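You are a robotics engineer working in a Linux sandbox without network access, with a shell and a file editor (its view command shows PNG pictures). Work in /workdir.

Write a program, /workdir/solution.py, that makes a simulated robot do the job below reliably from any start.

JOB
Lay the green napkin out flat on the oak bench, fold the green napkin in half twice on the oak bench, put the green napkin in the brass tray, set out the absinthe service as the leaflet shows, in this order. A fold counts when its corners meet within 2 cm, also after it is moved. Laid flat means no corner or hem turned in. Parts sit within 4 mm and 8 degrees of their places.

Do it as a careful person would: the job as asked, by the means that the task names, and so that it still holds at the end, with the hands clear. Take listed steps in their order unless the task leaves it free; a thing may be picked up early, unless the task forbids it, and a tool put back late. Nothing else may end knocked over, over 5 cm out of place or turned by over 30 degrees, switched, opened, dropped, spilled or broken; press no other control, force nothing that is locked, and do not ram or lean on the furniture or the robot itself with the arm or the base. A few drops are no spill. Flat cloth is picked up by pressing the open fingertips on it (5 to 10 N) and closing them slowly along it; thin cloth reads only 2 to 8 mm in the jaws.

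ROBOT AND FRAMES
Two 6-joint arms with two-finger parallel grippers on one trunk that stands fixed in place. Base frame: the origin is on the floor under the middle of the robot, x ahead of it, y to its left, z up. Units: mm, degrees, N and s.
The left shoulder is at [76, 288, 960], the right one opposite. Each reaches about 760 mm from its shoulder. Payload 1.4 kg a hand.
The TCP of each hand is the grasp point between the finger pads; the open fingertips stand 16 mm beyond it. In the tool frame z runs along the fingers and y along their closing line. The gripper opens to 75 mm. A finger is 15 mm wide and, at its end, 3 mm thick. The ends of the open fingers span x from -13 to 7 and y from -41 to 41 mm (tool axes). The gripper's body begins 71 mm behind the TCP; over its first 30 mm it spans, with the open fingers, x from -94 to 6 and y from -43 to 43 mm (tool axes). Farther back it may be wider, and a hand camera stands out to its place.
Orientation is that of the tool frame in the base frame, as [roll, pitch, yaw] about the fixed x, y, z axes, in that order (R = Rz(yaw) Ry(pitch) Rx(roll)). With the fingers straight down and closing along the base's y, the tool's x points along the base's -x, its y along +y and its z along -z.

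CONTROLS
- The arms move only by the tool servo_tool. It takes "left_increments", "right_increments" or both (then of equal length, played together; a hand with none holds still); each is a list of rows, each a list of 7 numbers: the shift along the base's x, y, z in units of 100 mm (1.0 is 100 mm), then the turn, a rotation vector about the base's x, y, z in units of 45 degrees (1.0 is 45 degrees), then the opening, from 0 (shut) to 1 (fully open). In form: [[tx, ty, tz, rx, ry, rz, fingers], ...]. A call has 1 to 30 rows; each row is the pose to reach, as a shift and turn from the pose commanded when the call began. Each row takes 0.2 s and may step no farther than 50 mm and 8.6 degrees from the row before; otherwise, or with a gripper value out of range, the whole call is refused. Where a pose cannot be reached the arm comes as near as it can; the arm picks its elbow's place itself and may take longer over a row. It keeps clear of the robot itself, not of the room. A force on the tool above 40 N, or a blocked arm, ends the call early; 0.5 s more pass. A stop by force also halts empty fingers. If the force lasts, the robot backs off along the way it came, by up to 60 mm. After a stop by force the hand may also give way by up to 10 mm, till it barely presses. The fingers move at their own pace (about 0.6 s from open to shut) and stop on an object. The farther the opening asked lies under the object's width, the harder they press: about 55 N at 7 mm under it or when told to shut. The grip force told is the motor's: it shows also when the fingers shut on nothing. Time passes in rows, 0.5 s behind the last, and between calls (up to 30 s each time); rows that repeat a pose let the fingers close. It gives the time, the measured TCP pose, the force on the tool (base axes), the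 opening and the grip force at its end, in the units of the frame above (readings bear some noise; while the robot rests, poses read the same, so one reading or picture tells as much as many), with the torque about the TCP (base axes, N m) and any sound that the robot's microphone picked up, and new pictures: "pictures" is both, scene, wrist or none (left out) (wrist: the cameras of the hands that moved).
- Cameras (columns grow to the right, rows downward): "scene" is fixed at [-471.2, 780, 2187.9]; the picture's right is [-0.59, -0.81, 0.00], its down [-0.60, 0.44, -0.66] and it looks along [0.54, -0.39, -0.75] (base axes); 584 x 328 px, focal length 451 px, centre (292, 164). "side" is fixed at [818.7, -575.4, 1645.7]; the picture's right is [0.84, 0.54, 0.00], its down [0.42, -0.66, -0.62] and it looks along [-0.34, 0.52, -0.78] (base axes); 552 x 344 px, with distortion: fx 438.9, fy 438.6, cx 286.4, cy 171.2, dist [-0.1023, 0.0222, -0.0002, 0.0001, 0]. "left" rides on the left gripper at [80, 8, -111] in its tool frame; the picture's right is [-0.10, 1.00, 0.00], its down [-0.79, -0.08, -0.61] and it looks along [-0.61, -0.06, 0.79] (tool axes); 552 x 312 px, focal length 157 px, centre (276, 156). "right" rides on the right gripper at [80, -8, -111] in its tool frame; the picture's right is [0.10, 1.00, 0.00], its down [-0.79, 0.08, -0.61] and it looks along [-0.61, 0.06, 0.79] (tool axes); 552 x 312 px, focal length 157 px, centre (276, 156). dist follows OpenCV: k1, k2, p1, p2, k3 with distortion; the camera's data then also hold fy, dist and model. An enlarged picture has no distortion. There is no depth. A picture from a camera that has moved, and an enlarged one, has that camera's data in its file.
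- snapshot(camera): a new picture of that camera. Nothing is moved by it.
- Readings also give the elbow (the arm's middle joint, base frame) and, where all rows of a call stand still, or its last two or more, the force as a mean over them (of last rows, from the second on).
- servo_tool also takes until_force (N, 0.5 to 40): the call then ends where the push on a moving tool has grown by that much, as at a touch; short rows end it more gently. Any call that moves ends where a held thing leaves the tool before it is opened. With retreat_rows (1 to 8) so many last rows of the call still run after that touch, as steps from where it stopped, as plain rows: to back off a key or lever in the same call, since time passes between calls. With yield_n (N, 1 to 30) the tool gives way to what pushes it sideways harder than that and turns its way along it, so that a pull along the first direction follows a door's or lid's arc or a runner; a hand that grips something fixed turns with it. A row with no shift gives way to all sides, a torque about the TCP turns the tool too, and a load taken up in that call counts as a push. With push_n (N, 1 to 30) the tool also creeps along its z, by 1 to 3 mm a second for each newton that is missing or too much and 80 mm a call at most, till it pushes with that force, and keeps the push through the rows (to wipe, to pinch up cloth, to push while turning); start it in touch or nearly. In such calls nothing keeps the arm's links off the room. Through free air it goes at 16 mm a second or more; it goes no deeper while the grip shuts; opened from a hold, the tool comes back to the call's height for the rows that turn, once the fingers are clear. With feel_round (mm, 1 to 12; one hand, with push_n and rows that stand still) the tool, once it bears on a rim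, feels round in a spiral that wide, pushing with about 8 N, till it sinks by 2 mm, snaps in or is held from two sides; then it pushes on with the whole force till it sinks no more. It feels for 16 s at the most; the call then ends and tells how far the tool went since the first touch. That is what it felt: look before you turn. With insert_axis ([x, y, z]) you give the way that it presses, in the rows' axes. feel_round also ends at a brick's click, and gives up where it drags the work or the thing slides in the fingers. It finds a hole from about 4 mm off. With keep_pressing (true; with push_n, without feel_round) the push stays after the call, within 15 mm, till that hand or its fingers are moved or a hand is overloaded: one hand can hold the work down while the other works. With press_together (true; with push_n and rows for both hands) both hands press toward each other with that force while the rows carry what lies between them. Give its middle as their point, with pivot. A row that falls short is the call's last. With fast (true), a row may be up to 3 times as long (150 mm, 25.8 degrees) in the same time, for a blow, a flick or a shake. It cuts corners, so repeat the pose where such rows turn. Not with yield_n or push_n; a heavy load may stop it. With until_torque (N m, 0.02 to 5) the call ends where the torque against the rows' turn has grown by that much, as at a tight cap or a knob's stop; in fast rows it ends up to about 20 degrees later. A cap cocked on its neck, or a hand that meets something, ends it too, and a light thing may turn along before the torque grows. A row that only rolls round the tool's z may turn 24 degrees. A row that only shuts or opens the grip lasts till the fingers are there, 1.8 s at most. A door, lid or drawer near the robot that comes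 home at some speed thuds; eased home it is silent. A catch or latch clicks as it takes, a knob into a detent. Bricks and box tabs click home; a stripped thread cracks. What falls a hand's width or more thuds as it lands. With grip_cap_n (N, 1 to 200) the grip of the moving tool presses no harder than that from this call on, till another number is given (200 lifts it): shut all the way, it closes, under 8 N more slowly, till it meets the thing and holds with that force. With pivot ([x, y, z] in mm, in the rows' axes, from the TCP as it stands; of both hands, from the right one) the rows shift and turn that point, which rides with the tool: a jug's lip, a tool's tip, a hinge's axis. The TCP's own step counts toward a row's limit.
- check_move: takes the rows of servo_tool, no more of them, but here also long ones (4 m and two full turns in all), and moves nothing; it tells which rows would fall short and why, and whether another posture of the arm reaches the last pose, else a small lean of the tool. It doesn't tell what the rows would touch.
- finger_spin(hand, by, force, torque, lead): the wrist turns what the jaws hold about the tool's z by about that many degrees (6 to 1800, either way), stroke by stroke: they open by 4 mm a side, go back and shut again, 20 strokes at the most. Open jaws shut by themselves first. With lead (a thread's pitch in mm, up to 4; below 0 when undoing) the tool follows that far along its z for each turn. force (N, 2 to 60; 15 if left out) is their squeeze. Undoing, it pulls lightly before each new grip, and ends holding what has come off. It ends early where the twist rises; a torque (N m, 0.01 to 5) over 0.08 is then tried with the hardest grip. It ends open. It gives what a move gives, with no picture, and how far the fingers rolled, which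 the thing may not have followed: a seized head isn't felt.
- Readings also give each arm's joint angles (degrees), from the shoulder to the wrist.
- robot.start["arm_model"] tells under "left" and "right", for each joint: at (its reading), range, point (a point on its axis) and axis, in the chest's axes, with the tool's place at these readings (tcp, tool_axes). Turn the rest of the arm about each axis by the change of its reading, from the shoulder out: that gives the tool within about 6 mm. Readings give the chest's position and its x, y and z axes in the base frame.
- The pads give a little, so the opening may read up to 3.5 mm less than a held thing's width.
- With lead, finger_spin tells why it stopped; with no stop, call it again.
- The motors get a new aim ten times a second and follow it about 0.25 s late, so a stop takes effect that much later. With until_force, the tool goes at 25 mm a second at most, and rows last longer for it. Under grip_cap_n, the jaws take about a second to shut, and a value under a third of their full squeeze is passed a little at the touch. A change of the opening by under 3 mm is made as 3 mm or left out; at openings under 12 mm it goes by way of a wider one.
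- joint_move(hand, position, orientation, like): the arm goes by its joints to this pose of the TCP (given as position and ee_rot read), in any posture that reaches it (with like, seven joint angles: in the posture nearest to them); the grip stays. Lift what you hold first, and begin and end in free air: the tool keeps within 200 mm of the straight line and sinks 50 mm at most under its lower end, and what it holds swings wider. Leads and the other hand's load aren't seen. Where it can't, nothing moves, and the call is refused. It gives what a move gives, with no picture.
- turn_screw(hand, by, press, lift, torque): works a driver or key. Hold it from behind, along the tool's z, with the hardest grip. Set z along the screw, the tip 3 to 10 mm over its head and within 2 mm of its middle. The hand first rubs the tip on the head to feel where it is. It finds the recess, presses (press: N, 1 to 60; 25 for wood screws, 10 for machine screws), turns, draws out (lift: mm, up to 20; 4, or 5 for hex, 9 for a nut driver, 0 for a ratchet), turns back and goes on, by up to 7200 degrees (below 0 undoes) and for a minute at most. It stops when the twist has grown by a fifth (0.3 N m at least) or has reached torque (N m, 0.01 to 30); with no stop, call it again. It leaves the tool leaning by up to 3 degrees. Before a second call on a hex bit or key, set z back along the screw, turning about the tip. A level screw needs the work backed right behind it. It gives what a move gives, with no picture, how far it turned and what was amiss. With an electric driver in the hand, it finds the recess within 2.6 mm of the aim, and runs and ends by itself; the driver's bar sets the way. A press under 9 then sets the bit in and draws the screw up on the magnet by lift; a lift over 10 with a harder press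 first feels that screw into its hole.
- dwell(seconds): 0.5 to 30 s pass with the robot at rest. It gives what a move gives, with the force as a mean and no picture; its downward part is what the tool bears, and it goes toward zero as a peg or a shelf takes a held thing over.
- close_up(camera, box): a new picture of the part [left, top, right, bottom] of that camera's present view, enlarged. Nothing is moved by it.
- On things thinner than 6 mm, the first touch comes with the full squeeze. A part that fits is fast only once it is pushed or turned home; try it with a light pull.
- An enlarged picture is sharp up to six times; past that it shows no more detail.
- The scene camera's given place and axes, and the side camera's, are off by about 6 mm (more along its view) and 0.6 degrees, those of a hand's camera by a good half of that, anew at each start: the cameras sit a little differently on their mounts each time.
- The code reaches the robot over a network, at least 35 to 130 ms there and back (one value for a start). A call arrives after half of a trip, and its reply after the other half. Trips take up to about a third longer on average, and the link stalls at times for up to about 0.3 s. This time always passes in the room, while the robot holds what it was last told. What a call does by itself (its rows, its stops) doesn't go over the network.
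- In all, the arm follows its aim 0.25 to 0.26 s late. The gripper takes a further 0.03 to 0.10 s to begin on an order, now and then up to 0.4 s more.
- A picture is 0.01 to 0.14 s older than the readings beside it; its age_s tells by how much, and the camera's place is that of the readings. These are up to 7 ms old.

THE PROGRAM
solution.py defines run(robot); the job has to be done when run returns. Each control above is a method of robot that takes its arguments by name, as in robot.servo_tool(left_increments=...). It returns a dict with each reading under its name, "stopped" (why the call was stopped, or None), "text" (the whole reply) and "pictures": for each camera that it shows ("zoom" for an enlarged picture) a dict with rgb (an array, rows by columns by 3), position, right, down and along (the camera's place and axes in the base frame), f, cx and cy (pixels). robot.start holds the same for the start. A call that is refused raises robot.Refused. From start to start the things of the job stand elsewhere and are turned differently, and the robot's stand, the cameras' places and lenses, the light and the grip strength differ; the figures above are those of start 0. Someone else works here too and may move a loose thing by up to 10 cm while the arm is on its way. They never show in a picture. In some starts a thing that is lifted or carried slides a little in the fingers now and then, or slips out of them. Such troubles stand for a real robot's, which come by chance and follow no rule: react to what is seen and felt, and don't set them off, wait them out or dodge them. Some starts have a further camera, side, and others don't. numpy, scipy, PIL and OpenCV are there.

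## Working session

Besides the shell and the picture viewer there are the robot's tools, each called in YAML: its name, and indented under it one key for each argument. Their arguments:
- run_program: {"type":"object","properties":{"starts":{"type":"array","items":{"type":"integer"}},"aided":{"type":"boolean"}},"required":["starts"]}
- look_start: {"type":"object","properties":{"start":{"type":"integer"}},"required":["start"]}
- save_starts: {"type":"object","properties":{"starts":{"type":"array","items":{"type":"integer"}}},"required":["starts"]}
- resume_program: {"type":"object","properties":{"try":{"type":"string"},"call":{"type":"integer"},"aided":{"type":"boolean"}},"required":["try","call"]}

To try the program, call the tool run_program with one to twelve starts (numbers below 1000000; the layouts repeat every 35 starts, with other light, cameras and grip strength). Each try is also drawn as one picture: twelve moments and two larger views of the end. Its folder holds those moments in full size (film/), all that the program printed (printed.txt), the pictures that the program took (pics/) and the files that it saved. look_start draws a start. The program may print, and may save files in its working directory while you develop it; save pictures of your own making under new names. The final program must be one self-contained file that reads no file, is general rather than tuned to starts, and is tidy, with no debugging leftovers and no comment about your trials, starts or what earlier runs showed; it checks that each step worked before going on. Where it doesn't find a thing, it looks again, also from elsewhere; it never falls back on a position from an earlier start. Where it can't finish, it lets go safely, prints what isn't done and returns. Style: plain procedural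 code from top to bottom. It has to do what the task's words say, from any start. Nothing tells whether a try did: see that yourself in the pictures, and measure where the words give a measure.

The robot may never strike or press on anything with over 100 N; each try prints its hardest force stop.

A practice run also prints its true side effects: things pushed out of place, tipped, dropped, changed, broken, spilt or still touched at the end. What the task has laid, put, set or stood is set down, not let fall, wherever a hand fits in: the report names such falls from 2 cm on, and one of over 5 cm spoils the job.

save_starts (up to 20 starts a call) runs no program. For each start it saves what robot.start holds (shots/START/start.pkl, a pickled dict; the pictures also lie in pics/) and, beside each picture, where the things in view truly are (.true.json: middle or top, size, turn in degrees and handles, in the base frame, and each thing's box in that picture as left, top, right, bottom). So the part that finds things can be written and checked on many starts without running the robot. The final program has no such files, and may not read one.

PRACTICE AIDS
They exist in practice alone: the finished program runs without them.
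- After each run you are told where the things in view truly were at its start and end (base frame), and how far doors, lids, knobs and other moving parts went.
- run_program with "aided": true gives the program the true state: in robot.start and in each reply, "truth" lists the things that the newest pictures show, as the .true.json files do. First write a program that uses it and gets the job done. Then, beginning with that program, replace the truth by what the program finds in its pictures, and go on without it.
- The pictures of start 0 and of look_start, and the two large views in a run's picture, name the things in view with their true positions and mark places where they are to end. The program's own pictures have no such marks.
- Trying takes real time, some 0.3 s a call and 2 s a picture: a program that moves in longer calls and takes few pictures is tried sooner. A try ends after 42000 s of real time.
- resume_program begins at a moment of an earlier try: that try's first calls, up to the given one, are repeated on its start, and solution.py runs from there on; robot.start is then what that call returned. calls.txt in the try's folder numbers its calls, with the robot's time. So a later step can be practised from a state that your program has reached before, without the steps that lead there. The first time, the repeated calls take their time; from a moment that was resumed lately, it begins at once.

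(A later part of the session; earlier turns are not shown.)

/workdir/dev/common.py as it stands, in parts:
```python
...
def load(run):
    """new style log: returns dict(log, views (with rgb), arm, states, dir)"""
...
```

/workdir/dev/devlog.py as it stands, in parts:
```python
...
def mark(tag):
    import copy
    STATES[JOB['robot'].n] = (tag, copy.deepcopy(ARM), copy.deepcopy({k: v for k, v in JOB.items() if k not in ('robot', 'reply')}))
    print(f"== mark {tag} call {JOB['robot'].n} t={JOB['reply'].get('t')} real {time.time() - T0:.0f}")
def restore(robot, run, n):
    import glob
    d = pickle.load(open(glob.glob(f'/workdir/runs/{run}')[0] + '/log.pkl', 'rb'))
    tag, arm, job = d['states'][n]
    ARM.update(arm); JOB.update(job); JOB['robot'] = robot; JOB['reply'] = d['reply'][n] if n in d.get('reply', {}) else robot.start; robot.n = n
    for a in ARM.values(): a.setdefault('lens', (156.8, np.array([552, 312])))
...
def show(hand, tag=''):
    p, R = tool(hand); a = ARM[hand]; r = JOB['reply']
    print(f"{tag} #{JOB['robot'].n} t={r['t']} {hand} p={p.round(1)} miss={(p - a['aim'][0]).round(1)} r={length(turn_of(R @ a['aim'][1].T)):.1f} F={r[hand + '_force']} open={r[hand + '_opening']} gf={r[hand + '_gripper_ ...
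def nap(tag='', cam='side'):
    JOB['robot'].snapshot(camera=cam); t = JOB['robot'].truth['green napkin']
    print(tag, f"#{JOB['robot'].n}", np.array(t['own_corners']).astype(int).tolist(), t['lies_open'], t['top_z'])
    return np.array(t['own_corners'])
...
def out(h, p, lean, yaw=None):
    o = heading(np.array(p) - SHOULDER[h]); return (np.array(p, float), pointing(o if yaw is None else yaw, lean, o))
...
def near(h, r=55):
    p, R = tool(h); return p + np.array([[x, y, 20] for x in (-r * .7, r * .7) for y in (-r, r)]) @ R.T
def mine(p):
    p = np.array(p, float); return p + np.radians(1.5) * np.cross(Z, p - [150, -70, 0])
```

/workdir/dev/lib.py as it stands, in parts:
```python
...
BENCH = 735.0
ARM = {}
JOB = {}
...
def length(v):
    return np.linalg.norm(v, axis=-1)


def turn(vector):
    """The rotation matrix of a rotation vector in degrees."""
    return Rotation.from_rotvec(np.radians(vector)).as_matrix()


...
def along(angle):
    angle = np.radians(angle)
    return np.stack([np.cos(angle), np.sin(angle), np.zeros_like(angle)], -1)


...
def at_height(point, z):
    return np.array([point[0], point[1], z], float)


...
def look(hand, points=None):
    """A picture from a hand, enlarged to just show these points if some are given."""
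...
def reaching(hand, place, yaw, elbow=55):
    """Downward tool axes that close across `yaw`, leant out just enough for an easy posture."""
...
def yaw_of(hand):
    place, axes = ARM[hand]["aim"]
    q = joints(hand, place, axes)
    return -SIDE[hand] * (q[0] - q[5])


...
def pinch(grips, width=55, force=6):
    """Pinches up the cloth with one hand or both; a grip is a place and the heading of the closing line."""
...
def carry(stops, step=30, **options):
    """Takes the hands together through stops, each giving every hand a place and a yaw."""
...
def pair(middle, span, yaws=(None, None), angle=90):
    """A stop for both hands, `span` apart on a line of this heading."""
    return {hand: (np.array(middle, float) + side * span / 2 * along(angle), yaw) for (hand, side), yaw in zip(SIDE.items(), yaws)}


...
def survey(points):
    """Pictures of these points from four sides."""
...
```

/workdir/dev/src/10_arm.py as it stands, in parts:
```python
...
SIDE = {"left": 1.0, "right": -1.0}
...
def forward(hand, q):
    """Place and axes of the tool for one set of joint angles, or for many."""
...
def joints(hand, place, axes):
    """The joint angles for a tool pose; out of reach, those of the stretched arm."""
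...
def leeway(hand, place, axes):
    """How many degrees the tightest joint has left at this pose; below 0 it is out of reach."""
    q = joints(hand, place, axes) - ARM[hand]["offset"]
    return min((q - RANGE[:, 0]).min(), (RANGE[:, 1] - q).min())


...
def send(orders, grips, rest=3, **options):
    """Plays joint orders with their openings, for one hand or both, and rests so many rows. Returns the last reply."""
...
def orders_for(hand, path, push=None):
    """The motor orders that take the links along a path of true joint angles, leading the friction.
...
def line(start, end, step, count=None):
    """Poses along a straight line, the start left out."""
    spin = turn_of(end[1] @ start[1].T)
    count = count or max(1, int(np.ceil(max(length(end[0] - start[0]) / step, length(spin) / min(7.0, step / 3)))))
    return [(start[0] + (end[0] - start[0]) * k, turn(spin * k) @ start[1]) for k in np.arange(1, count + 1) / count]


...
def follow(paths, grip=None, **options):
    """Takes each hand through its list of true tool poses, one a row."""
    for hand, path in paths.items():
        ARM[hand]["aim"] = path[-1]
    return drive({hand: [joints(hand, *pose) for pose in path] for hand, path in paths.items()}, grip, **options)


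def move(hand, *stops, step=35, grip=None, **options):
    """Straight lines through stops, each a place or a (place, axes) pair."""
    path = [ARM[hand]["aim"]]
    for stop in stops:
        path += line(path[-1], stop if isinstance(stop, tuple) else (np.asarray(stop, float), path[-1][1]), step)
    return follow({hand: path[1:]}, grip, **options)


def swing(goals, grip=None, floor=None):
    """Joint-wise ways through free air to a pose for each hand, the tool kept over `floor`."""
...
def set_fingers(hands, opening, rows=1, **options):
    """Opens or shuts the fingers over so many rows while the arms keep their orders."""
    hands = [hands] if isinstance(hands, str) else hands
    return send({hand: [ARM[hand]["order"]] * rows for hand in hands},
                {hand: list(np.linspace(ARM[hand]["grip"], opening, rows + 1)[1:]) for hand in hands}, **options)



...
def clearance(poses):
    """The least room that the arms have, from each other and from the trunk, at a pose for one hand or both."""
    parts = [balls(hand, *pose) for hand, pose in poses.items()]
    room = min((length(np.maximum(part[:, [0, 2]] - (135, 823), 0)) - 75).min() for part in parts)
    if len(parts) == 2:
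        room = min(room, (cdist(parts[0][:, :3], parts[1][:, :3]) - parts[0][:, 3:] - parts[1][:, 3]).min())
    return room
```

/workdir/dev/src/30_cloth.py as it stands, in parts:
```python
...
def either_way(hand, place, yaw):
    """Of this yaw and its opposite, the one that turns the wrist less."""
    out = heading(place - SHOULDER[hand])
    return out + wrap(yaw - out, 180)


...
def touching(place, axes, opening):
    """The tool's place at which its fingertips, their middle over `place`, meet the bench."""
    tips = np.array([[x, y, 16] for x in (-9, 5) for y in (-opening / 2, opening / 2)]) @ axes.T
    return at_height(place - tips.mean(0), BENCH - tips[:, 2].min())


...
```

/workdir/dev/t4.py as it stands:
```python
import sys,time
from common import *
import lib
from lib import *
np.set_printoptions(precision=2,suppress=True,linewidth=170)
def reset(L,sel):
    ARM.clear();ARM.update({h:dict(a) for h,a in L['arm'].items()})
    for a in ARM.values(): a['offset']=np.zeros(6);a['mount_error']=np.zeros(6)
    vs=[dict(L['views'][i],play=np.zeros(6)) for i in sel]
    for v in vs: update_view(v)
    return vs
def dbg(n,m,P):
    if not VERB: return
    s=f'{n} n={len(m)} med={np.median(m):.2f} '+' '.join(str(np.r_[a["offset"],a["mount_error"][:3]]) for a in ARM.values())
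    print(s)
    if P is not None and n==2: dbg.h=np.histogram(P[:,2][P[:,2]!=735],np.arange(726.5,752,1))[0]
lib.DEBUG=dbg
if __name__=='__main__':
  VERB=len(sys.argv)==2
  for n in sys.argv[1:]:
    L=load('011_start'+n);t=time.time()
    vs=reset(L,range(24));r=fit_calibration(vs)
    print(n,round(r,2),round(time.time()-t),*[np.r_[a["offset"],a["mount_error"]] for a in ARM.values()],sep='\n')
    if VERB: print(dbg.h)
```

```bash
cd /workdir/dev; cat src/20_cam.py src/30_cloth.py devlog.py mk.sh common.py
```

```text
# ---------------------------------------------------------------- cameras

def camera_axes(picture):
    return turn(turn_of(np.stack([picture["right"], picture["down"], picture["along"]], 1)))


def camera_pose(hand, q, mount_error):
    place, axes = forward(hand, q)
    shift, spin = ARM[hand]["mount"]
    return place + (axes @ (shift + mount_error[..., :3])[..., None])[..., 0], axes @ turn(mount_error[..., 3:]) @ spin


def view_of(hand, picture):
    """A picture of a hand's camera, taken at rest, with its true pose."""
    arm, other = ARM[hand], other_hand(hand)
    return update_view(dict(hand=hand, q=true_joints(hand) - arm["offset"], play=np.zeros(6), rgb=picture["rgb"], f=picture["f"],
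                            opening=arm["opening"], centre=np.array([picture["cx"], picture["cy"]]) - 0.5, other=balls(other, *tool(other))))


def look(hand, points=None):
    """A picture from a hand, enlarged to just show these points if some are given."""
    robot = JOB["robot"]
    if points is None:
        return view_of(hand, robot.snapshot(camera=hand)["pictures"][hand])
    f, size = ARM[hand]["lens"]
    place, axes = camera_pose(hand, true_joints(hand), ARM[hand]["mount_error"])
    pixels = project(dict(place=place, axes=axes, f=f, centre=size / 2), points)
    half = np.clip(np.ptp(pixels, axis=0) / 2, size / 12, size / 2)
    middle = np.clip((pixels.min(0) + pixels.max(0)) / 2, half, size - half)
    return view_of(hand, robot.close_up(camera=hand, box=[*(middle - half).tolist(), *(middle + half).tolist()])["pictures"]["zoom"])


def project(view, points):
    local = (np.asarray(points, float) - view["place"]) @ view["axes"]
    return view["centre"] + view["f"] * local[..., :2] / np.maximum(local[..., 2:], 1.0)


def rays(view, pixels):
    flat = (np.asarray(pixels, float) - view["centre"]) / view["f"]
    return unit(np.concatenate([flat, np.ones_like(flat[..., :1])], -1)) @ view["axes"].T


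def on_level(view, pixels, z):
    """Where the rays of these pixels meet the level z."""
    ray = rays(view, pixels)
    return view["place"] + ray * (z - view["place"][2]) / np.minimum(ray[..., 2:], -1e-3)


def sample(image, pixels, outside=0):
    """The image's values at pixel places, of any shape."""
    flat = np.clip(pixels, -10, 4000).reshape(-1, 2).astype(np.float32)
    padded = np.concatenate([flat, np.zeros((-len(flat) % 512, 2), np.float32)]).reshape(-1, 512, 2)
    values = cv2.remap(image, padded, None, cv2.INTER_LINEAR, borderValue=(outside,) * 4)
    return values.reshape(-1, *image.shape[2:])[:len(flat)].reshape(*pixels.shape[:-1], *image.shape[2:])


def hidden(view):
    """The mask of the pixels that the camera's own gripper or the other arm covers."""
    place, axes = view["tool"]
    mask = np.zeros(view["rgb"].shape[:2], np.uint8)
    half = view["opening"] / 2
    solids = [[(x, y, z) for x in (-96, 8) for y in (-50, 50) for z in (-60, -112)],
              [(x, y, z) for x in (-80, -8) for y in (-36, 36) for z in (-100, -160)]]
    for side in (-1, 1):
        solids.append([(x, side * (half + y), z) for xs, ys, z in (((-16, 10), (-3, 6), 19), ((-90, 8), (-3, 30), -55), ((-90, 8), (-3, 30), -72))
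                       for x in xs for y in ys])
    for solid in solids:
        pixels = np.clip(project(view, place + np.array(solid, float) @ axes.T), -3000, 3000)
        cv2.fillConvexPoly(mask, cv2.convexHull(pixels.round().astype(np.int32)), 1)
    for ball in view.get("other", []):
        ray = ball[:3] - view["place"]
        if ray @ view["axes"][:, 2] > ball[3]:
            rim = ball[:3] + 1.1 * ball[3] * unit(np.cross(ray, along(np.arange(0, 360, 30)) @ view["axes"].T))
            cv2.fillConvexPoly(mask, np.clip(project(view, rim), -3000, 3000).round().astype(np.int32), 1)
    return mask > 0


# ---------------------------------------------------------------- calibration

CALIBRATION_POSES = [(12, 24, 78, 78, 60, 31), (10, 2, 105, 62, 58, 25), (-7, -7, 97, 81, 58, -30), (10, 24, 87, 45, 60, -95),
                     (-9, -7, 83, 80, 60, -110), (28, -34, 108, 63, 89, -99), (42, -13, 132, 52, 118, -98), (30, 24, 82, 76, 115, -60),
                     (38, 3, 101, 60, 120, 29), (28, 40, 62, 70, 115, 45), (-15, 35, 70, 80, 60, 108), (9, -9, 125, 40, 70, 72)]


def level_grid(low, high, cell, z):
    """Points of a level, indexed [x, y]."""
    x, y = np.meshgrid(np.arange(low[0], high[0], cell), np.arange(low[1], high[1], cell), indexing="ij")
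    return np.stack([x, y, np.full_like(x, z)], -1)


def seen(view, points):
    """Which of these points lie in the picture, and not behind the hand."""
    if "clear" not in view:
        view["clear"] = (~hidden(view)).astype(np.uint8) * 255
    return (sample(view["clear"], project(view, points)) > 250) & ((points - view["place"]) @ view["axes"][:, 2] > 10)


def blur(image, sigma, weight=None):
    if weight is None:
        return cv2.GaussianBlur(image.astype(np.float32), (0, 0), sigma)
    total = np.maximum(blur(weight, sigma), 1e-4)
    if image.ndim == 3:
        weight, total = weight[..., None], total[..., None]
    return blur(image * weight, sigma) / total


def grain(view, grid):
    """The bench as seen from straight above with only its fine pattern left, and where that holds."""
    colour = sample(view["rgb"].astype(np.float32), project(view, grid))
    valid = seen(view, grid) & (length(grid - view["place"]) < 2.6 * (view["place"][2] - BENCH))
    light = np.log(colour.sum(2) + 30)
    fine = blur(light, 0.9, valid) - blur(light, 6, valid)
    return fine / np.sqrt(blur(fine ** 2, 8, valid) + 0.006 ** 2) * valid, ndimage.binary_erosion(valid, iterations=5)


def match_features(views, grid):
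    """Points that two views share, found from far off: the views' numbers and the points in each."""
    sift, found, pairs = cv2.SIFT_create(nfeatures=1500, contrastThreshold=0.03, edgeThreshold=20), [], []
    for view in views:
        fine, valid = grain(view, grid)
        image = np.clip(128 + 45 * fine, 0, 255).astype(np.uint8)
        points = list({point.pt: point for point in sift.detect(image, valid.astype(np.uint8)) if point.size > 3}.values())
        for point in points:
            point.angle = 0
        points, marks = sift.compute(image, points)
        found.append((sample(grid.astype(np.float32), np.array([point.pt for point in points])), np.sqrt(marks / marks.sum(1, keepdims=True)))
                     if len(points) > 1 else None)
    for i, j in zip(*np.triu_indices(len(views), 1)):
        if found[i] is None or found[j] is None:
            continue
        likeness = found[i][1] @ found[j][1].T * (cdist(found[i][0], found[j][0]) < 110)
        best = likeness.argmax(1)
        second, top = np.partition(likeness, -2, axis=1)[:, -2:].T
        good = (1 - top < 0.7 * (1 - second)) & (top > 0.85) & (likeness.argmax(0)[best] == np.arange(len(best)))
        one, other = found[i][0][good], found[j][0][best[good]]
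        if len(one) >= 10:
            _, agree = cv2.estimateAffine2D(one[:, :2].copy(), other[:, :2].copy(), ransacReprojThreshold=5)
            if agree is not None and agree.sum() >= 8:
                pairs += [(i, j, *a, *b) for a, b in zip(one[agree[:, 0] > 0], other[agree[:, 0] > 0])]
    return np.array(pairs).reshape(-1, 8)


def pose_equations(views, points, sightings, noise, relief):
    """The normal equations for small shifts and turns of the views, and how the points follow their solution.

    A sighting is a point's number, a view's number, the place at which it was seen and a 2 x 2 weight.
    Most points lie within `relief` of the bench.
    """
    point, shot, seen_at, weights = sightings
    place = np.array([view["place"] for view in views])[shot]

    def misses(change):
        ray, start = (seen_at - place) @ turn(change[3:]).T, place + change[:3]
        return np.einsum("nij,nj->ni", weights, (start + ray / ray[:, 2:] * (points[point, 2:] - start[:, 2:]) - points[point])[:, :2])

    miss, share = misses(np.zeros(6)), min(0.6, 60 / len(point) ** 0.5)
    trust = share * noise / (noise ** 2 + (miss ** 2).sum(1))[:, None, None]
    by_view = np.stack([(misses(change) - miss) / 0.01 for change in 0.01 * np.eye(6)] + [miss], 2) * trust
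    slant = (seen_at - place)[:, :2] / (seen_at - place)[:, 2:]
    by_point = weights @ np.concatenate([np.tile(-np.eye(2), (len(point), 1, 1)), slant[:, :, None]], 2) * trust
    own, mixed = np.tile(1e-6 * np.eye(3), (len(points), 1, 1)), by_point.transpose(0, 2, 1) @ by_view
    np.add.at(own, point, by_point.transpose(0, 2, 1) @ by_point)
    shared, normal = np.zeros((len(points), 3, 6 * len(views) + 1)), np.zeros((6 * len(views) + 1,) * 2)
    for k in range(len(views)):
        columns, mine = np.r_[6 * k:6 * k + 6, -1], shot == k
        normal[np.ix_(columns, columns)] += np.einsum("nij,nik->jk", by_view[mine], by_view[mine])
        shared[np.ix_(point[mine], range(3), columns)] += mixed[mine]
    height = points[:, 2] - BENCH
    pull = (share * relief / (relief ** 2 + height ** 2)) ** 2
    own[:, 2, 2] += pull
    shared[:, 2, -1] += pull * height
    following = np.linalg.inv(own) @ shared
    return (normal - shared.reshape(-1, len(normal)).T @ following.reshape(-1, len(normal)))[:-1], following, length(miss)


def fit_arms(views, points, sight, noise, relief):
    """One step of fitting joint offsets, camera mounts and the points to the sightings. Returns their misses."""
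    normal, following, misses = pose_equations(views, points, sight, noise, relief)
    effect = np.zeros((6 * len(views), 24 + 6 * len(views)))
    for k, view in enumerate(views):
        arm, first = ARM[view["hand"]], 12 * list(SIDE).index(view["hand"])
        places, axes = camera_pose(view["hand"], view["q"] + view["play"] + arm["offset"] + 0.01 * np.eye(12, 6),
                                   arm["mount_error"] + 0.01 * np.eye(12, 6, -6))
        slope = np.c_[places - view["place"], turn_of(axes @ view["axes"].T)].T / 0.01
        effect[6 * k:6 * k + 6, np.r_[first:first + 12, 24 + 6 * k:30 + 6 * k]] = np.c_[slope, slope[:, :6]]
    x = np.concatenate([np.r_[ARM[hand]["offset"], ARM[hand]["mount_error"]] for hand in SIDE] + [view["play"] for view in views])
    spread = np.r_[np.tile([1.0] * 3 + [2.0] * 3 + [3.0] * 3 + [0.25] * 3, 2), [0.05] * 6 * len(views)]
    step = -np.linalg.solve(effect.T @ normal[:, :-1] @ effect + np.diag(spread ** -2), effect.T @ normal[:, -1] + x / spread ** 2)
    points -= np.clip(following @ np.r_[effect @ step, 1], -4 * noise, 4 * noise)
    parts = (x + step).reshape(-1, 6)
    for k, hand in enumerate(SIDE):
        ARM[hand]["offset"], ARM[hand]["mount_error"] = parts[2 * k:2 * k + 2]
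    for view, view["play"] in zip(views, parts[4:]):
        update_view(view)
    return misses


def match_patches(views, points, cell, size=17):
    """Sightings of the level patches round these points: where each view shows the pattern that they have in common."""
    square = level_grid([-cell * (size - 1) / 2] * 2, [cell * size / 2] * 2, cell, 0)
    patches, valid = np.zeros((len(views), len(points), size, size), np.float32), np.zeros((len(views), len(points)), bool)
    for k, view in enumerate(views):
        near = length(points - view["place"]) < 2.3 * (view["place"][2] - BENCH)
        valid[k] = near & seen(view, points[:, None, None] + 1.3 * square[::size // 2, ::size // 2]).all((1, 2))
        light, coarse = np.log(view["rgb"].sum(2) + 30.0), cell * view["f"] / (view["place"][2] - BENCH)
        fine = blur(light, 0.5 * coarse) - blur(light, 3.5 * coarse, view["clear"] / 255)
        if valid[k].any():
            patches[k, valid[k]] = sample(fine, project(view, points[valid[k], None, None] + square))
    patches -= patches.mean((2, 3), keepdims=True)
    patches /= patches.std((2, 3), keepdims=True) + 0.002
    common = patches.sum(0) / np.maximum(valid.sum(0), 1)[:, None, None]
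    shot, point = np.nonzero(valid & (valid.sum(0) > 3))
    own, others = patches[shot, point], common[point] + (common[point] - patches[shot, point]) / (valid.sum(0)[point, None, None] - 1)
    own_slope, slope = (np.stack(np.gradient(part, cell, axis=(1, 2)), 1).reshape(len(point), 2, -1) for part in (own, others))
    strength, axes = np.linalg.eigh((lambda m: m + m.transpose(0, 2, 1))(own_slope @ slope.transpose(0, 2, 1)) / 2 / size ** 2)
    strength, change = np.maximum(strength, 1e-6), (common[point] - own).reshape(len(point), -1)
    shift = np.einsum("nij,nj->ni", axes, np.einsum("nji,njk,nk->ni", axes, slope, change) / size ** 2 / (strength + 0.002 / cell ** 2))
    left_over = (change - np.einsum("ni,nik->nk", shift, slope)).var(1)
    good = (left_over < 0.45) & (length(shift) < 2.5 * cell)
    weights = np.sqrt(strength / (strength + (0.1 * left_over[:, None] + 0.01) / cell ** 2))[:, :, None] * axes.transpose(0, 2, 1)
    return point[good], shot[good], (points[point] + np.c_[shift, 0 * point])[good], weights[good]


def fit_calibration(views):
    """Returns the share of the sightings of the bench that agree within a millimetre."""
    grid = level_grid((130, -520), (950, 760), 2.0, BENCH)
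    for noises in ([30, 20, 12, 8, 5, 3, 3], [5, 3, 2]):
        pairs = match_features(views, grid)
        pairs = pairs[::1 + len(pairs) // 3000]
        if len(pairs) < 40:
            return 0
        points, shots = (pairs[:, 2:5] + pairs[:, 5:]) / 2, pairs[:, :2].T.ravel().astype(int)
        pixels = np.array([project(views[k], point) for k, point in zip(shots, np.r_[pairs[:, 2:5], pairs[:, 5:]])])
        for noise in noises:
            seen_at = np.zeros((len(shots), 3))
            for k, view in enumerate(views):
                seen_at[shots == k] = on_level(view, pixels[shots == k], BENCH)
            fit_arms(views, points, (np.tile(np.arange(len(pairs)), 2), shots, seen_at, np.tile(np.eye(2), (len(shots), 1, 1))), noise, 20)
    points = grid[::15, ::15].reshape(-1, 3).copy()
    for cell in (4, 4, 3, 3, 2, 2, 2, 1.5, 1.5, 1.5):
        misses = fit_arms(views, points, match_patches(views, points, cell), cell / 3, cell / 2)
    return (misses < 1).mean()


def update_view(view):
    """Gives a view the pose that the present calibration tells."""
    arm = ARM[view["hand"]]
    q = view["q"] + view["play"] + arm["offset"]
    view["tool"], (view["place"], view["axes"]) = forward(view["hand"], q), camera_pose(view["hand"], q, arm["mount_error"])
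    return view


def calibrate():
    """Looks round with both hands and finds how their true poses differ from the readings."""
    views = []
    for right, left in zip(CALIBRATION_POSES, np.roll(CALIBRATION_POSES, -6, axis=0)):
        swing({"right": forward("right", right), "left": forward("left", left)}, grip=FULL_OPENING)
        views += [look(hand) for hand in SIDE]
    fit = fit_calibration(views)
    for hand in SIDE:
        ARM[hand]["aim"] = tool(hand)
    return views, fit




# ---------------------------------------------------------------- cloth

def reaching(hand, place, yaw, elbow=55):
    """Downward tool axes that close across `yaw`, leant out just enough for an easy posture."""
    out = heading(place - SHOULDER[hand])
    for lean in range(0, 85, 2):
        axes = pointing(out + np.clip(wrap(yaw - out), -108, 108), lean, out)
        q = joints(hand, place, axes)
        if q[2] > elbow + max(0, 20 - lean) / 2 and q[3] < 80:
            break
    return axes


def either_way(hand, place, yaw):
    """Of this yaw and its opposite, the one that turns the wrist less."""
    out = heading(place - SHOULDER[hand])
    return out + wrap(yaw - out, 180)


def yaw_of(hand):
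    place, axes = ARM[hand]["aim"]
    q = joints(hand, place, axes)
    return -SIDE[hand] * (q[0] - q[5])


def touching(place, axes, opening):
    """The tool's place at which its fingertips, their middle over `place`, meet the bench."""
    tips = np.array([[x, y, 16] for x in (-9, 5) for y in (-opening / 2, opening / 2)]) @ axes.T
    return at_height(place - tips.mean(0), BENCH - tips[:, 2].min())


def pinch(grips, width=55, force=6):
    """Pinches up the cloth with one hand or both; a grip is a place and the heading of the closing line."""
    poses = {}
    for hand, (place, line) in grips.items():
        axes = reaching(hand, at_height(place, BENCH + 16), either_way(hand, place, line + 90))
        poses[hand] = touching(place, axes, width), axes

    def down_to(height, step=35, **options):
        return follow({hand: line_to(hand, (place + height * Z, axes), step) for hand, (place, axes) in poses.items()}, **options)

    swing({hand: (place + 100 * Z, axes) for hand, (place, axes) in poses.items()}, grip=width)
    down_to(15)
    down_to(1, 5, free=False)
    down_to(0, push=-force * Z, free=False)
    for hand in grips: show(hand, 'pressed'); look(hand, near(hand))
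    for _ in range(3):
        if not set_fingers(list(grips), 0, rows=1 + int(max(ARM[hand]["opening"] for hand in grips) / 6))["stopped"]:
            break
    down_to(2, push=0 * Z, free=False)
    down_to(40, free=False)
    for hand in grips: show(hand, 'up'); look(hand, near(hand))


def line_to(hand, pose, step):
    return line(ARM[hand]["aim"], pose, step)


def carry(stops, step=30, **options):
    """Takes the hands together through stops, each giving every hand a place and a yaw."""
    paths = {hand: [] for hand in stops[0]}
    last = {hand: np.r_[ARM[hand]["aim"][0], yaw_of(hand)] for hand in paths}
    for stop in stops:
        goal = {hand: np.r_[place, last[hand][3] if yaw is None else yaw] for hand, (place, yaw) in stop.items()}
        count = 1 + int(max(max(length((goal[hand] - last[hand])[:3]) / step, abs(goal[hand][3] - last[hand][3]) / 7) for hand in paths))
        for hand in paths:
            paths[hand] += [(row[:3], reaching(hand, row[:3], row[3])) for row in np.linspace(last[hand], goal[hand], count + 1)[1:]]
        last = goal
    return follow(paths, free=False, **options)


def pair(middle, span, yaws=(None, None), angle=90):
    """A stop for both hands, `span` apart on a line of this heading."""
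    return {hand: (np.array(middle, float) + side * span / 2 * along(angle), yaw) for (hand, side), yaw in zip(SIDE.items(), yaws)}


def span():
    return length(tool("left")[0] - tool("right")[0])


LOOKOUTS = [dict(left=(25, -22, 117, 48, 119, -41), right=(58, -15, 104, 55, 127, -26)),
            dict(left=(16, 20, 79, 59, 89, -84), right=(41, 29, 72, 47, 106, -71))]


def survey(points):
    """Pictures of these points from four sides."""
    views = []
    for lookout in LOOKOUTS:
        swing({hand: forward(hand, q) for hand, q in lookout.items()}, grip=FULL_OPENING)
        views += [look(hand, points) for hand in SIDE]
    return views


def stretch(middle, first):
    """Draws the hands apart till the cloth is taut between them."""
    for wide in np.arange(first + 30, 560, 30):
        carry([pair(middle, wide)])
        print(wide, round(span()), JOB['reply']['left_force'], JOB['reply']['right_force'], ARM['left']['opening'], ARM['right']['opening'])
        if wide - span() > 15:
            break
    return span()


def wipe(hand, start, end, height=3):
    """Strokes the shut fingertips just over the bench."""
    axes = reaching(hand, at_height(end, BENCH + 16), heading(end - SHOULDER[hand]))
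    start, end = touching(start, axes, 0), touching(end, axes, 0)
    swing({hand: (start + 100 * Z, axes)}, grip=0)
    move(hand, start + 15 * Z)
    settle(hand, 1.5)
    move(hand, start + height * Z, step=5, free=False)
    move(hand, end + height * Z, step=12, free=False)
    move(hand, end + 100 * Z)
import pickle, time
class Logged:
    """dev only: records every call"""
    def __init__(self, robot):
        self._r = robot; self.start = robot.start; self.Refused = robot.Refused; self.log = [('start', {}, {k: v for k, v in robot.start.items() if k != 'pictures'}, {c: {a: b for a, b in p.items() if a != 'rgb'} for c, p in robot.start['pictures'].items()})]
        self.truth = {t['name']: t for t in robot.start.get('truth', [])}
        self.n = 0
    def __getattr__(self, name):
        def call(**kw):
            r = getattr(self._r, name)(**kw)
            self.n += 1
            self.truth.update({t['name']: t for t in r.get('truth', [])})
            if r.get('stopped') or 'out of reach' in r.get('text', ''):
                print('!! call', self.n, r.get('stopped'), [x for x in r['text'].split('\n') if 'out of reach' in x])
            self.log.append((name, kw, {k: v for k, v in r.items() if k != 'pictures'}, {c: {a: b for a, b in p.items() if a != 'rgb'} for c, p in r.get('pictures', {}).items()}))
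            self.log[-1][2]['orders'] = {h: (a['order'], a['push'], a['aim']) for h, a in ARM.items()}
            return r
        return call
VIEWS = []
_view_of = view_of
def view_of(hand, picture):
    v = _view_of(hand, picture); v['n'] = JOB['robot'].n; v['way'] = ARM[hand]['way']
    VIEWS.append({**{k: x for k, x in v.items() if k != 'rgb'}, 'raw': {a: b for a, b in picture.items() if a != 'rgb'}})
    return v
STATES = {}; T0 = time.time()
def mark(tag):
    import copy
    STATES[JOB['robot'].n] = (tag, copy.deepcopy(ARM), copy.deepcopy({k: v for k, v in JOB.items() if k not in ('robot', 'reply')}))
    print(f"== mark {tag} call {JOB['robot'].n} t={JOB['reply'].get('t')} real {time.time() - T0:.0f}")
def restore(robot, run, n):
    import glob
    d = pickle.load(open(glob.glob(f'/workdir/runs/{run}')[0] + '/log.pkl', 'rb'))
    tag, arm, job = d['states'][n]
    ARM.update(arm); JOB.update(job); JOB['robot'] = robot; JOB['reply'] = d['reply'][n] if n in d.get('reply', {}) else robot.start; robot.n = n
    for a in ARM.values(): a.setdefault('lens', (156.8, np.array([552, 312])))
def dump():
    pickle.dump(dict(log=JOB['robot'].log, views=VIEWS, arm=ARM, states=STATES), open('log.pkl', 'wb'))
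def show(hand, tag=''):
    p, R = tool(hand); a = ARM[hand]; r = JOB['reply']
    print(f"{tag} #{JOB['robot'].n} t={r['t']} {hand} p={p.round(1)} miss={(p - a['aim'][0]).round(1)} r={length(turn_of(R @ a['aim'][1].T)):.1f} F={r[hand + '_force']} open={r[hand + '_opening']} gf={r[hand + '_gripper_force']}")
def nap(tag='', cam='side'):
    JOB['robot'].snapshot(camera=cam); t = JOB['robot'].truth['green napkin']
    print(tag, f"#{JOB['robot'].n}", np.array(t['own_corners']).astype(int).tolist(), t['lies_open'], t['top_z'])
    return np.array(t['own_corners'])
np.set_printoptions(precision=2, suppress=True, linewidth=160)
def run(robot):
    robot = Logged(robot); JOB['robot'] = robot
    try:
        main(robot)
    finally:
        dump()
def out(h, p, lean, yaw=None):
    o = heading(np.array(p) - SHOULDER[h]); return (np.array(p, float), pointing(o if yaw is None else yaw, lean, o))
def top(h='left', box=((230, -120), (680, 260))):
    swing({h: (np.array([330, 130 * SIDE[h], 990.]), pointing(-15 * SIDE[h], -8))})
    return look(h)
def near(h, r=55):
    p, R = tool(h); return p + np.array([[x, y, 20] for x in (-r * .7, r * .7) for y in (-r, r)]) @ R.T
def mine(p):
    p = np.array(p, float); return p + np.radians(1.5) * np.cross(Z, p - [150, -70, 0])
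#!/bin/bash
# dev build: src/*.py + devlog.py + main(robot) from stdin -> solution.py ; also lib.py for offline use
cd /workdir/dev; cat src/*.py > lib.py; cat lib.py devlog.py - > /workdir/solution.py; python3 -m py_compile /workdir/solution.py
import pickle,json,glob,os,numpy as np,cv2
def start(n): return pickle.load(open(f'/workdir/shots/{n}/start.pkl','rb'))
def truth(n):
    d={}
    for f in glob.glob(f'/workdir/shots/{n}/pics/*.true.json'):
        for t in json.load(open(f))['things']: d[t['name']]=t
    return d
def save(name,rgb,scale=1):
    if scale!=1: rgb=cv2.resize(rgb,None,fx=scale,fy=scale,interpolation=cv2.INTER_CUBIC)
    cv2.imwrite('/workdir/view/'+name+'.png',rgb[...,::-1] if rgb.ndim==3 else rgb)
def tile(ims,cols):
    h=max(i.shape[0] for i in ims);w=max(i.shape[1] for i in ims)
    rows=(len(ims)+cols-1)//cols
    o=np.zeros((rows*h,cols*w,3),np.uint8)
    for k,i in enumerate(ims):
        o[k//cols*h:k//cols*h+i.shape[0],k%cols*w:k%cols*w+i.shape[1]]=i
    return o
def load_run(run):
    """log entries with pictures attached: list of (kind, reading, {cam: dict with rgb}, cmd)"""
    d=glob.glob(f'/workdir/runs/{run}*')[0]
    log=pickle.load(open(d+'/log.pkl','rb'))
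    js=[(f,json.load(open(f))) for f in sorted(glob.glob(d+'/pics/*.json'))]
    used=set()
    for k,r,cs,cmd in log:
        for name,c in cs.items():
            for f,j in js:
                if f not in used and f.endswith(f'_{name}.json') and np.allclose(j['position'],c['position'],atol=.051) and abs(j['cx']-c['cx'])<.06:
                    used.add(f);c['rgb']=cv2.imread(f[:-5]+'.png')[...,::-1].copy();c['file']=os.path.basename(f)[:-5];break
    return log
def load(run):
    """new style log: returns dict(log, views (with rgb), arm, states, dir)"""
    d=glob.glob(f'/workdir/runs/{run}')[0]
    L=pickle.load(open(d+'/log.pkl','rb'));L['dir']=d
    js=[(f,json.load(open(f))) for f in sorted(glob.glob(d+'/pics/*.json')) if not os.path.basename(f).startswith('000')]
    used=set()
    for v in L['views']:
        c=v['raw']
        for f,j in js:
            if f not in used and np.allclose(j['position'],c['position'],atol=.051) and abs(j['cx']-c['cx'])<.06 and abs(j['f']-c['f'])<.06:
                used.add(f);v['rgb']=cv2.imread(f[:-5]+'.png')[...,::-1].copy();v['file']=os.path.basename(f)[:-5];break
    return L
def plot(series,w=260,h=260,equal=False,title=''):
    """series: list of (x,y) arrays -> rgb image with unit-ish grid"""
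    im=np.full((h,w,3),255,np.uint8);xs=np.concatenate([s[0] for s in series]);ys=np.concatenate([s[1] for s in series])
    x0,x1,y0,y1=xs.min(),xs.max()+1e-9,ys.min(),ys.max()+1e-9
    f=lambda x,y:(int(25+(x-x0)/(x1-x0)*(w-32)),int(h-14-(y-y0)/(y1-y0)*(h-28)))
    for lo,hi,vert in((x0,x1,1),(y0,y1,0)):
        st=10**np.floor(np.log10((hi-lo)/3));st*=[m for m in(1,2,5,10) if (hi-lo)/st/m<=9][0]
        for g in np.arange(np.ceil(lo/st),hi/st+1e-6)*st:
            a,b=(f(g,y0),f(g,y1)) if vert else (f(x0,g),f(x1,g));cv2.line(im,a,b,(215,215,215))
            cv2.putText(im,f'{g:g}',(a[0]-6,h-2) if vert else (0,a[1]+3),0,.33,(0,0,0))
    for (x,y),c in zip(series,[(200,0,0),(0,0,200),(0,140,0),(200,120,0),(150,0,150),(0,150,150)]*9):
        p=np.array([f(a,b) for a,b in zip(x,y)],np.int32);cv2.polylines(im,[p],False,c,1,cv2.LINE_AA)
        for q in p: cv2.circle(im,tuple(q),2,c,-1)
    cv2.putText(im,title,(30,11),0,.4,(0,0,0));return im
```

```bash
cd /workdir/dev
python3 - <<'E'
import pickle
L=pickle.load(open('/workdir/runs/031_start0/log.pkl','rb'))
for n,kw,r,c in L['log'][::-1]:
    t=[x for x in r.get('truth',[]) if 'napkin' in x['name']]
    if t: print(t[0]);break
E
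./mk.sh <<'E'
def tilted(hand, place, yaw, tilt):
    return np.array(place, float), turn(tilt) @ reaching(hand, np.array(place, float), yaw)
def main(robot):
    restore(robot, '031_start0', 173)
    nap('flat')
    g = {'right': mine((421, -92, 735)), 'left': mine((421, 242, 735))}
    pinch({h: (p, 1.5) for h, p in g.items()}, width=55, force=6)
    nap('pinched'); mark('pinched')
    mid = (g['left'] + g['right']) / 2; w = length(g['left'] - g['right'])
    carry([pair(at_height(mid, 950), w, angle=91.5), pair((520, mid[1], 950), w, angle=91.5)])
    JOB['robot'].dwell(seconds=1)
    nap('hung'); mark('hung')
    carry([pair((520, mid[1], 920), w, angle=91.5), pair((480, mid[1], 895), w, angle=91.5), pair((400, mid[1], 815), w, angle=91.5)], step=15)
    nap('half')
    ends = pair((335, mid[1], 754), w, angle=91.5)
    paths = {h: line(ARM[h]['aim'], tilted(h, ends[h][0], yaw_of(h), -35 * Y), 15, 8) for h in SIDE}
    print([leeway(h, *paths[h][-1]) for h in SIDE], clearance({h: paths[h][-1] for h in SIDE}))
    follow(paths, free=False)
    for h in SIDE: show(h, 'laid')
    nap('laid'); mark('laid')
    set_fingers(list(SIDE), 14, rows=3)
    follow({h: line(ARM[h]['aim'], (ARM[h]['aim'][0] - 60 * ARM[h]['aim'][1][:, 2], ARM[h]['aim'][1]), 12) for h in SIDE})
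    nap('released')
    swing({h: out(h, (330, 300 * SIDE[h], 980), 5) for h in SIDE})
    nap('end'); mark('fold1')
    survey(np.array([[x, y, 735] for x in (300, 560) for y in (-130, 280)]))
    mark('surveyed')
E
```

```text
{'name': 'green napkin', 'centre': [419.0, 80.0, 736.0], 'corners': [[606.0, 255.0, 743.0], [246.0, 257.0, 755.0], [237.0, -104.0, 736.0], [603.0, -80.0, 736.0]], 'top_z': 755.0, 'own_corners': [[606.0, 255.0, 743.0], [581.0, -88.0, 752.0], [237.0, -104.0, 736.0], [246.0, 257.0, 755.0]], 'lies_open': 0.97}
```

resume_program:
  try: "031_start0"
  call: 173
  aided: true

```text
start 0: the program ran to its end; ended at 361 s after 31 calls; force stops 0; side effects: none; picture: runs/034_start0/film.png
truly, at the start (base frame, mm): green napkin middle [499.0, 104.0, 758.0], its own corners [[436.0, 115.0, 736.0], [488.0, -4.0, 736.0], [492.0, 109.0, 806.0], [510.0, 226.0, 736.0]], 18% lying open; oak bench top [587.0, 220.0, 735.0], turned -90.0 degrees; linen tray top [439.0, 413.0, 739.0], turned -93.0 degrees; walnut serving plank middle [515.0, -259.0, 766.0], turned -91.0 degrees; reservoir glass middle [247.0, -173.0, 789.0], turned 176.0 degrees; small carafe middle [411.0, -188.0, 800.0], turned -63.0 degrees; absinthe miniature middle [394.0, -285.0, 784.0], turned -148.0 degrees; dripper bowl middle [282.0, -248.0, 756.0], turned -173.0 degrees; absinthe sugar cube middle [304.0, -149.0, 752.0], turned -151.0 degrees; carafe stopper middle [294.0, -391.0, 759.0], turned 71.0 degrees; stirrer middle [369.0, -371.0, 803.0], turned -91.0 degrees; absinthe board middle [401.0, -258.0, 753.0], turned -91.0 degrees; brass tray middle [439.0, 413.0, 746.0], turned -93.0 degrees
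truly, at the end (base frame, mm): green napkin middle [392.0, 97.0, 737.0], its own corners [[462.0, 283.0, 741.0], [476.0, -67.0, 753.0], [510.0, -70.0, 741.0], [417.0, 263.0, 736.0]], 50% lying open; oak bench top [587.0, 220.0, 735.0], turned -90.0 degrees; linen tray top [439.0, 413.0, 739.0], turned -93.0 degrees; walnut serving plank middle [515.0, -259.0, 766.0], turned -91.0 degrees; reservoir glass middle [247.0, -173.0, 789.0], turned 176.0 degrees; small carafe middle [411.0, -188.0, 800.0], turned -63.0 degrees; absinthe miniature middle [394.0, -285.0, 784.0], turned -148.0 degrees; dripper bowl middle [282.0, -248.0, 756.0], turned -173.0 degrees; absinthe sugar cube middle [304.0, -149.0, 752.0], turned -151.0 degrees; carafe stopper middle [294.0, -391.0, 759.0], turned 71.0 degrees; stirrer middle [369.0, -371.0, 803.0], turned -91.0 degrees; brass tray middle [439.0, 413.0, 746.0], turned -93.0 degrees; absinthe board middle [401.0, -258.0, 753.0], turned -91.0 degrees; absinthe leaflet middle [847.0, 383.0, 868.0], turned -74.0 degrees
flat #174 [[606, 255, 743], [581, -88, 752], [237, -104, 736], [246, 257, 755]] 0.97 755.0
pressed #178 t=322.6 right p=[420.6 -87.7 752.8] miss=[-1.  -0.8  1.8] r=0.3 F=[-0.3, 0.5, 8.6] open=55.2 gf=0.5
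pressed #179 t=322.6 left p=[413.1 251.  750.7] miss=[ 0.4 -0.1 -0.3] r=0.3 F=[-4.1, 1.0, 8.2] open=54.8 gf=0.0
up #183 t=329.8 right p=[421.4 -87.2 790.1] miss=[-0.2 -0.3 -0.9] r=0.1 F=[-0.2, -0.1, -1.9] open=2.2 gf=55.3
up #184 t=329.8 left p=[414.2 250.3 791.1] miss=[ 1.4 -0.8  0.1] r=0.3 F=[-0.1, 0.5, -1.2] open=8.1 gf=54.9
pinched #186 [[579, 254, 742], [548, -93, 752], [259, -101, 736], [290, 260, 756]] 0.81 789.0
== mark pinched call 186 t=329.8 real 48
hung #189 [[528, 250, 764], [548, -100, 795], [538, -102, 764], [505, 255, 785]] 0.11 950.0
== mark hung call 189 t=333.6 real 66
half #191 [[524, 246, 736], [490, -95, 753], [524, -103, 745], [482, 240, 736]] 0.36 812.0
[np.float64(12.82081676176179), np.float64(42.98429218478384)] 40.0264854236371
laid #192 t=343.1 left p=[324.4 251.5 752.3] miss=[-6.2  2.4 -1.7] r=0.7 F=[-0.2, 0.3, 1.3] open=8.1 gf=54.7
laid #192 t=343.1 right p=[337.9 -85.5 752.6] miss=[-1.4 -0.6 -1.4] r=0.4 F=[0.8, -0.4, 0.4] open=2.2 gf=55.2
laid #193 [[503, 260, 741], [479, -89, 753], [513, -96, 741], [457, 246, 736]] 0.48 756.0
== mark laid call 193 t=343.1 real 97
released #196 [[464, 281, 741], [477, -69, 753], [511, -73, 741], [419, 261, 736]] 0.49 800.0
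end #198 [[462, 283, 741], [476, -67, 753], [510, -70, 741], [417, 263, 736]] 0.5 753.0
== mark fold1 call 198 t=352.7 real 124
== mark surveyed call 204 t=360.5 real 132
```

```bash
cd /workdir/dev; cat sheet.py ortho2.py; ls ../runs/034_start0/pics/*.png | xargs -n1 basename | tr '\n' ' '; python3 sheet.py 034 3 0.8 4:22
```

```text
import sys
from common import *
# sheet.py run [cols] [scale] [first:last or list]
run=sys.argv[1];cols=int(sys.argv[2]) if len(sys.argv)>2 else 3;sc=float(sys.argv[3]) if len(sys.argv)>3 else 1
d=glob.glob(f'/workdir/runs/{run}*')[0]
fs=[f for f in sorted(glob.glob(d+'/pics/*.png')) if not os.path.basename(f).startswith('000')]
if len(sys.argv)>4:
    a=sys.argv[4]
    if ':' in a:
        lo,hi=a.split(':');fs=fs[int(lo or 0):int(hi) if hi else None]
    elif a[0].isdigit(): fs=[f for f in fs if int(os.path.basename(f).split('_')[0]) in map(int,a.split(','))]
    else: fs=[f for f in fs if a in os.path.basename(f)]
ims=[]
for f in fs:
    im=cv2.imread(f)[...,::-1].copy()
    if sc!=1: im=cv2.resize(im,None,fx=sc,fy=sc,interpolation=cv2.INTER_AREA if sc<1 else cv2.INTER_CUBIC)
    cv2.putText(im,os.path.basename(f)[:-4],(3,14),0,.5,(255,255,0),1);ims.append(im)
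save('z',tile(ims,cols));print(len(ims))
import sys
from t4 import *
# ortho2.py run a:b box
L=load(sys.argv[1]+'*');ARM.update(L['arm']);ims=[]
a,b=[int(x) if x else None for x in sys.argv[2].split(':')]
box=[float(x) for x in sys.argv[3].split(',')] if len(sys.argv)>3 else [170,-180,720,320,1.2]
g=level_grid(box[:2],box[2:4],box[4],BENCH+1)
for v in L['views'][a:b]:
    im=(np.clip(sample(v['rgb'],project(v,g))*1.25,0,255)*(seen(v,g)[...,None]*.6+.4)).astype(np.uint8)[::-1,::-1].copy()
    cv2.putText(im,f"{v['file']} {v['place'].round()}",(3,14),0,.4,(255,255,0),1)
    for x in range(200,800,100): cv2.putText(im,str(x),(0,int((box[2]-x)/box[4])),0,.35,(255,255,255),1)
    for y in range(-400,600,100): cv2.putText(im,str(y),(int((box[3]-y)/box[4]),im.shape[0]-3),0,.35,(255,255,255),1)
    ims.append(im)
save('z',tile(ims,min(len(ims),int(sys.argv[4]) if len(sys.argv)>4 else 4)));print(len(L['views']))
213_side.png 214_side.png 219_zoom.png 220_zoom.png 225_zoom.png 226_zoom.png 227_side.png 230_side.png 232_side.png 234_side.png 238_side.png 240_side.png 242_zoom.png 243_zoom.png 245_zoom.png 246_zoom.png 12
```

View /workdir/view/z.png

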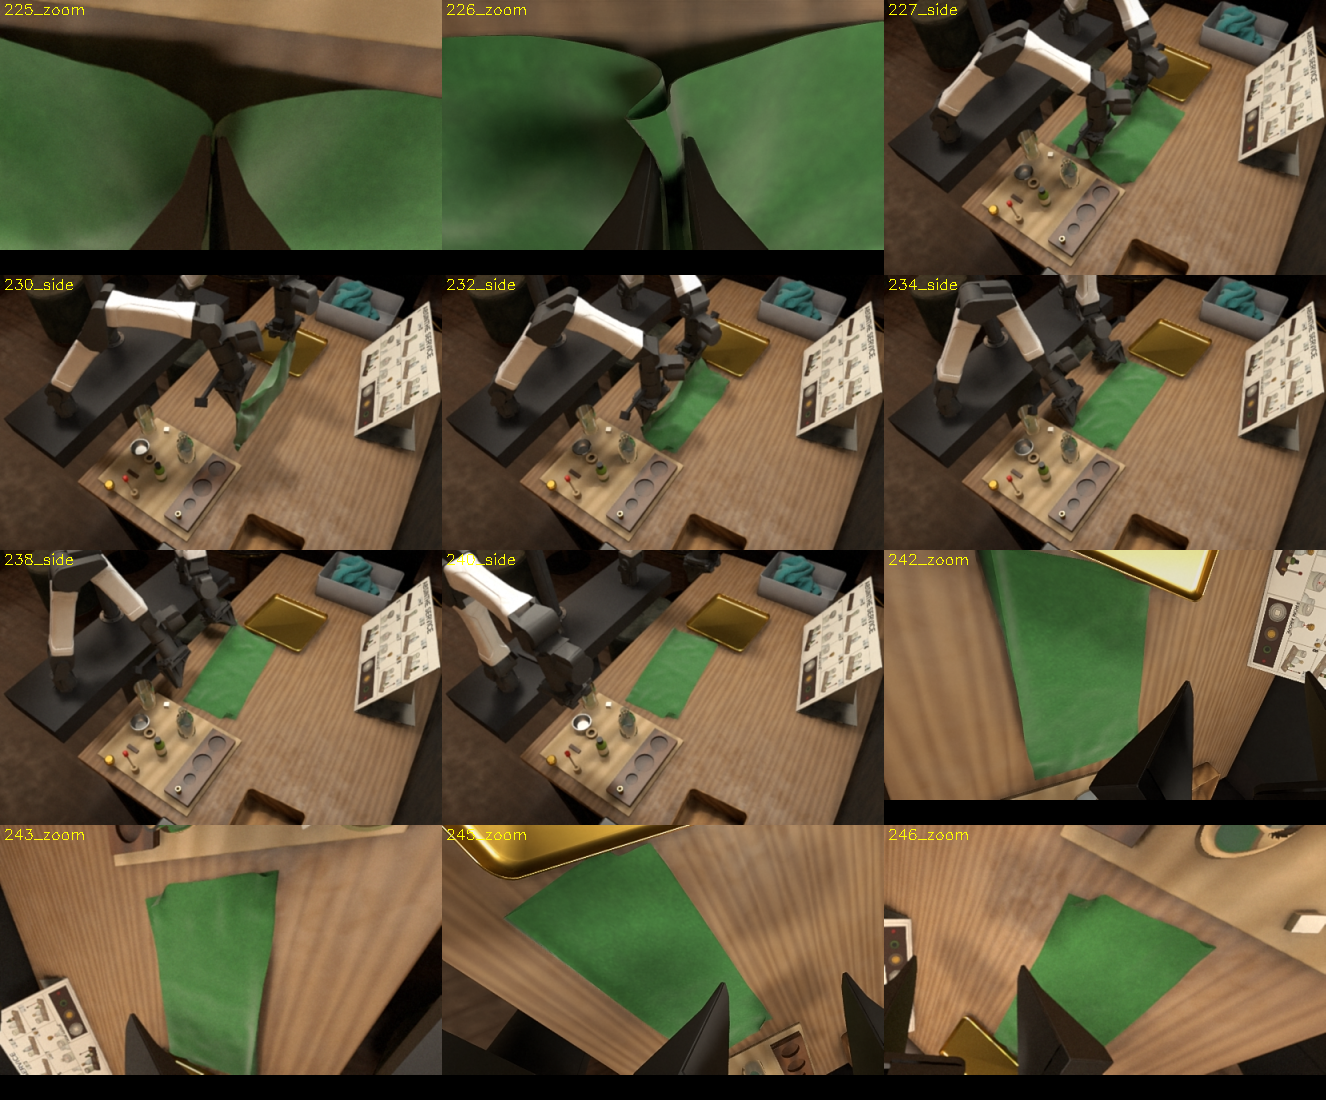

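```bash
cd /workdir/dev
python3 - <<'E'
import re
s=open('src/30_cloth.py').read()
s=s.replace("    for hand in grips: show(hand, 'pressed'); look(hand, near(hand))\n","").replace("    for hand in grips: show(hand, 'up'); look(hand, near(hand))\n","")
s+='''

def smooth_out(hand, pin, outward, reach=60, force=4):
    """Pins the cloth with one fingertip and strokes outward from there with the other."""
    way = along(outward)
    axes = reaching(hand, at_height(pin, BENCH + 16), either_way(hand, pin, outward + 90))
    axes = turn(-1.5 * np.cross(Z, way)) @ axes
    start = touching(pin, axes, 0)
    swing({hand: (start + 100 * Z, axes)}, grip=4)
    move(hand, start + 15 * Z)
    move(hand, start + Z, step=5, free=False)
    move(hand, start, push=-force * Z, free=False)
    openings = np.linspace(4, reach, 11)[1:]
    path = [joints(hand, start + way * (opening - 4) / 2, axes) for opening in openings]
    ARM[hand]["aim"] = forward(hand, path[-1])
    send({hand: orders_for(hand, path)}, {hand: openings})
    move(hand, ARM[hand]["aim"][0] + 2 * Z, push=0 * Z, free=False)
    move(hand, ARM[hand]["aim"][0] + 100 * Z)
'''
open('src/30_cloth.py','w').write(s)
E
./mk.sh <<'E'
def unpinch(hand, place, force=4, width=60):
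    axes = ARM[hand]['aim'][1]
    p = touching(place, axes, 0)
    move(hand, p + 15 * Z, free=False)
    move(hand, p + 2 * Z, step=5, free=False)
    if force: move(hand, p, push=-force * Z, free=False)
    look(hand, near(hand))
    set_fingers(hand, width, rows=10)
    move(hand, p + 3 * Z, push=0 * Z, free=False)
    move(hand, p + 60 * Z)
    look(hand, near(hand) - 50 * Z)
def park(h): swing({h: out(h, (300, 300 * SIDE[h], 980), 5)})
def main(robot):
    restore(robot, '031_start0', 173)
    c1, c3, c2, c0 = mine((606, -112, 735)), mine((237, 262, 735)), mine((237, -104, 735)), mine((606, 257, 735))
    smooth_out('right', c1 - 50 * along(-45), -45); look('right', near('right') - 90 * Z); park('right'); nap('c1 wiped')
    smooth_out('left', c3 - 45 * along(135), 135); look('left', near('left') - 90 * Z); park('left'); c = nap('c3 wiped')
    mark('flat')
    p = mine(c[0]) - 45 * along(45)
    pinch({'left': (p, 45)}); show('left'); look('left', near('left'))
    move('left', ARM['left']['aim'][0] + (-20, -20, 40)); robot.dwell(seconds=10); nap('up')
    unpinch('left', p); park('left'); c = nap('c0 45 reverse')
    p = mine(c[1]) - 70 * along(-45)
    pinch({'right': (p, -45)}); show('right'); look('right', near('right'))
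    move('right', ARM['right']['aim'][0] + (-20, 20, 40)); robot.dwell(seconds=10); nap('up')
    unpinch('right', p, 0); park('right'); c = nap('c1 70 plain')
    mark('end')
E
```

```text
(no output)
```

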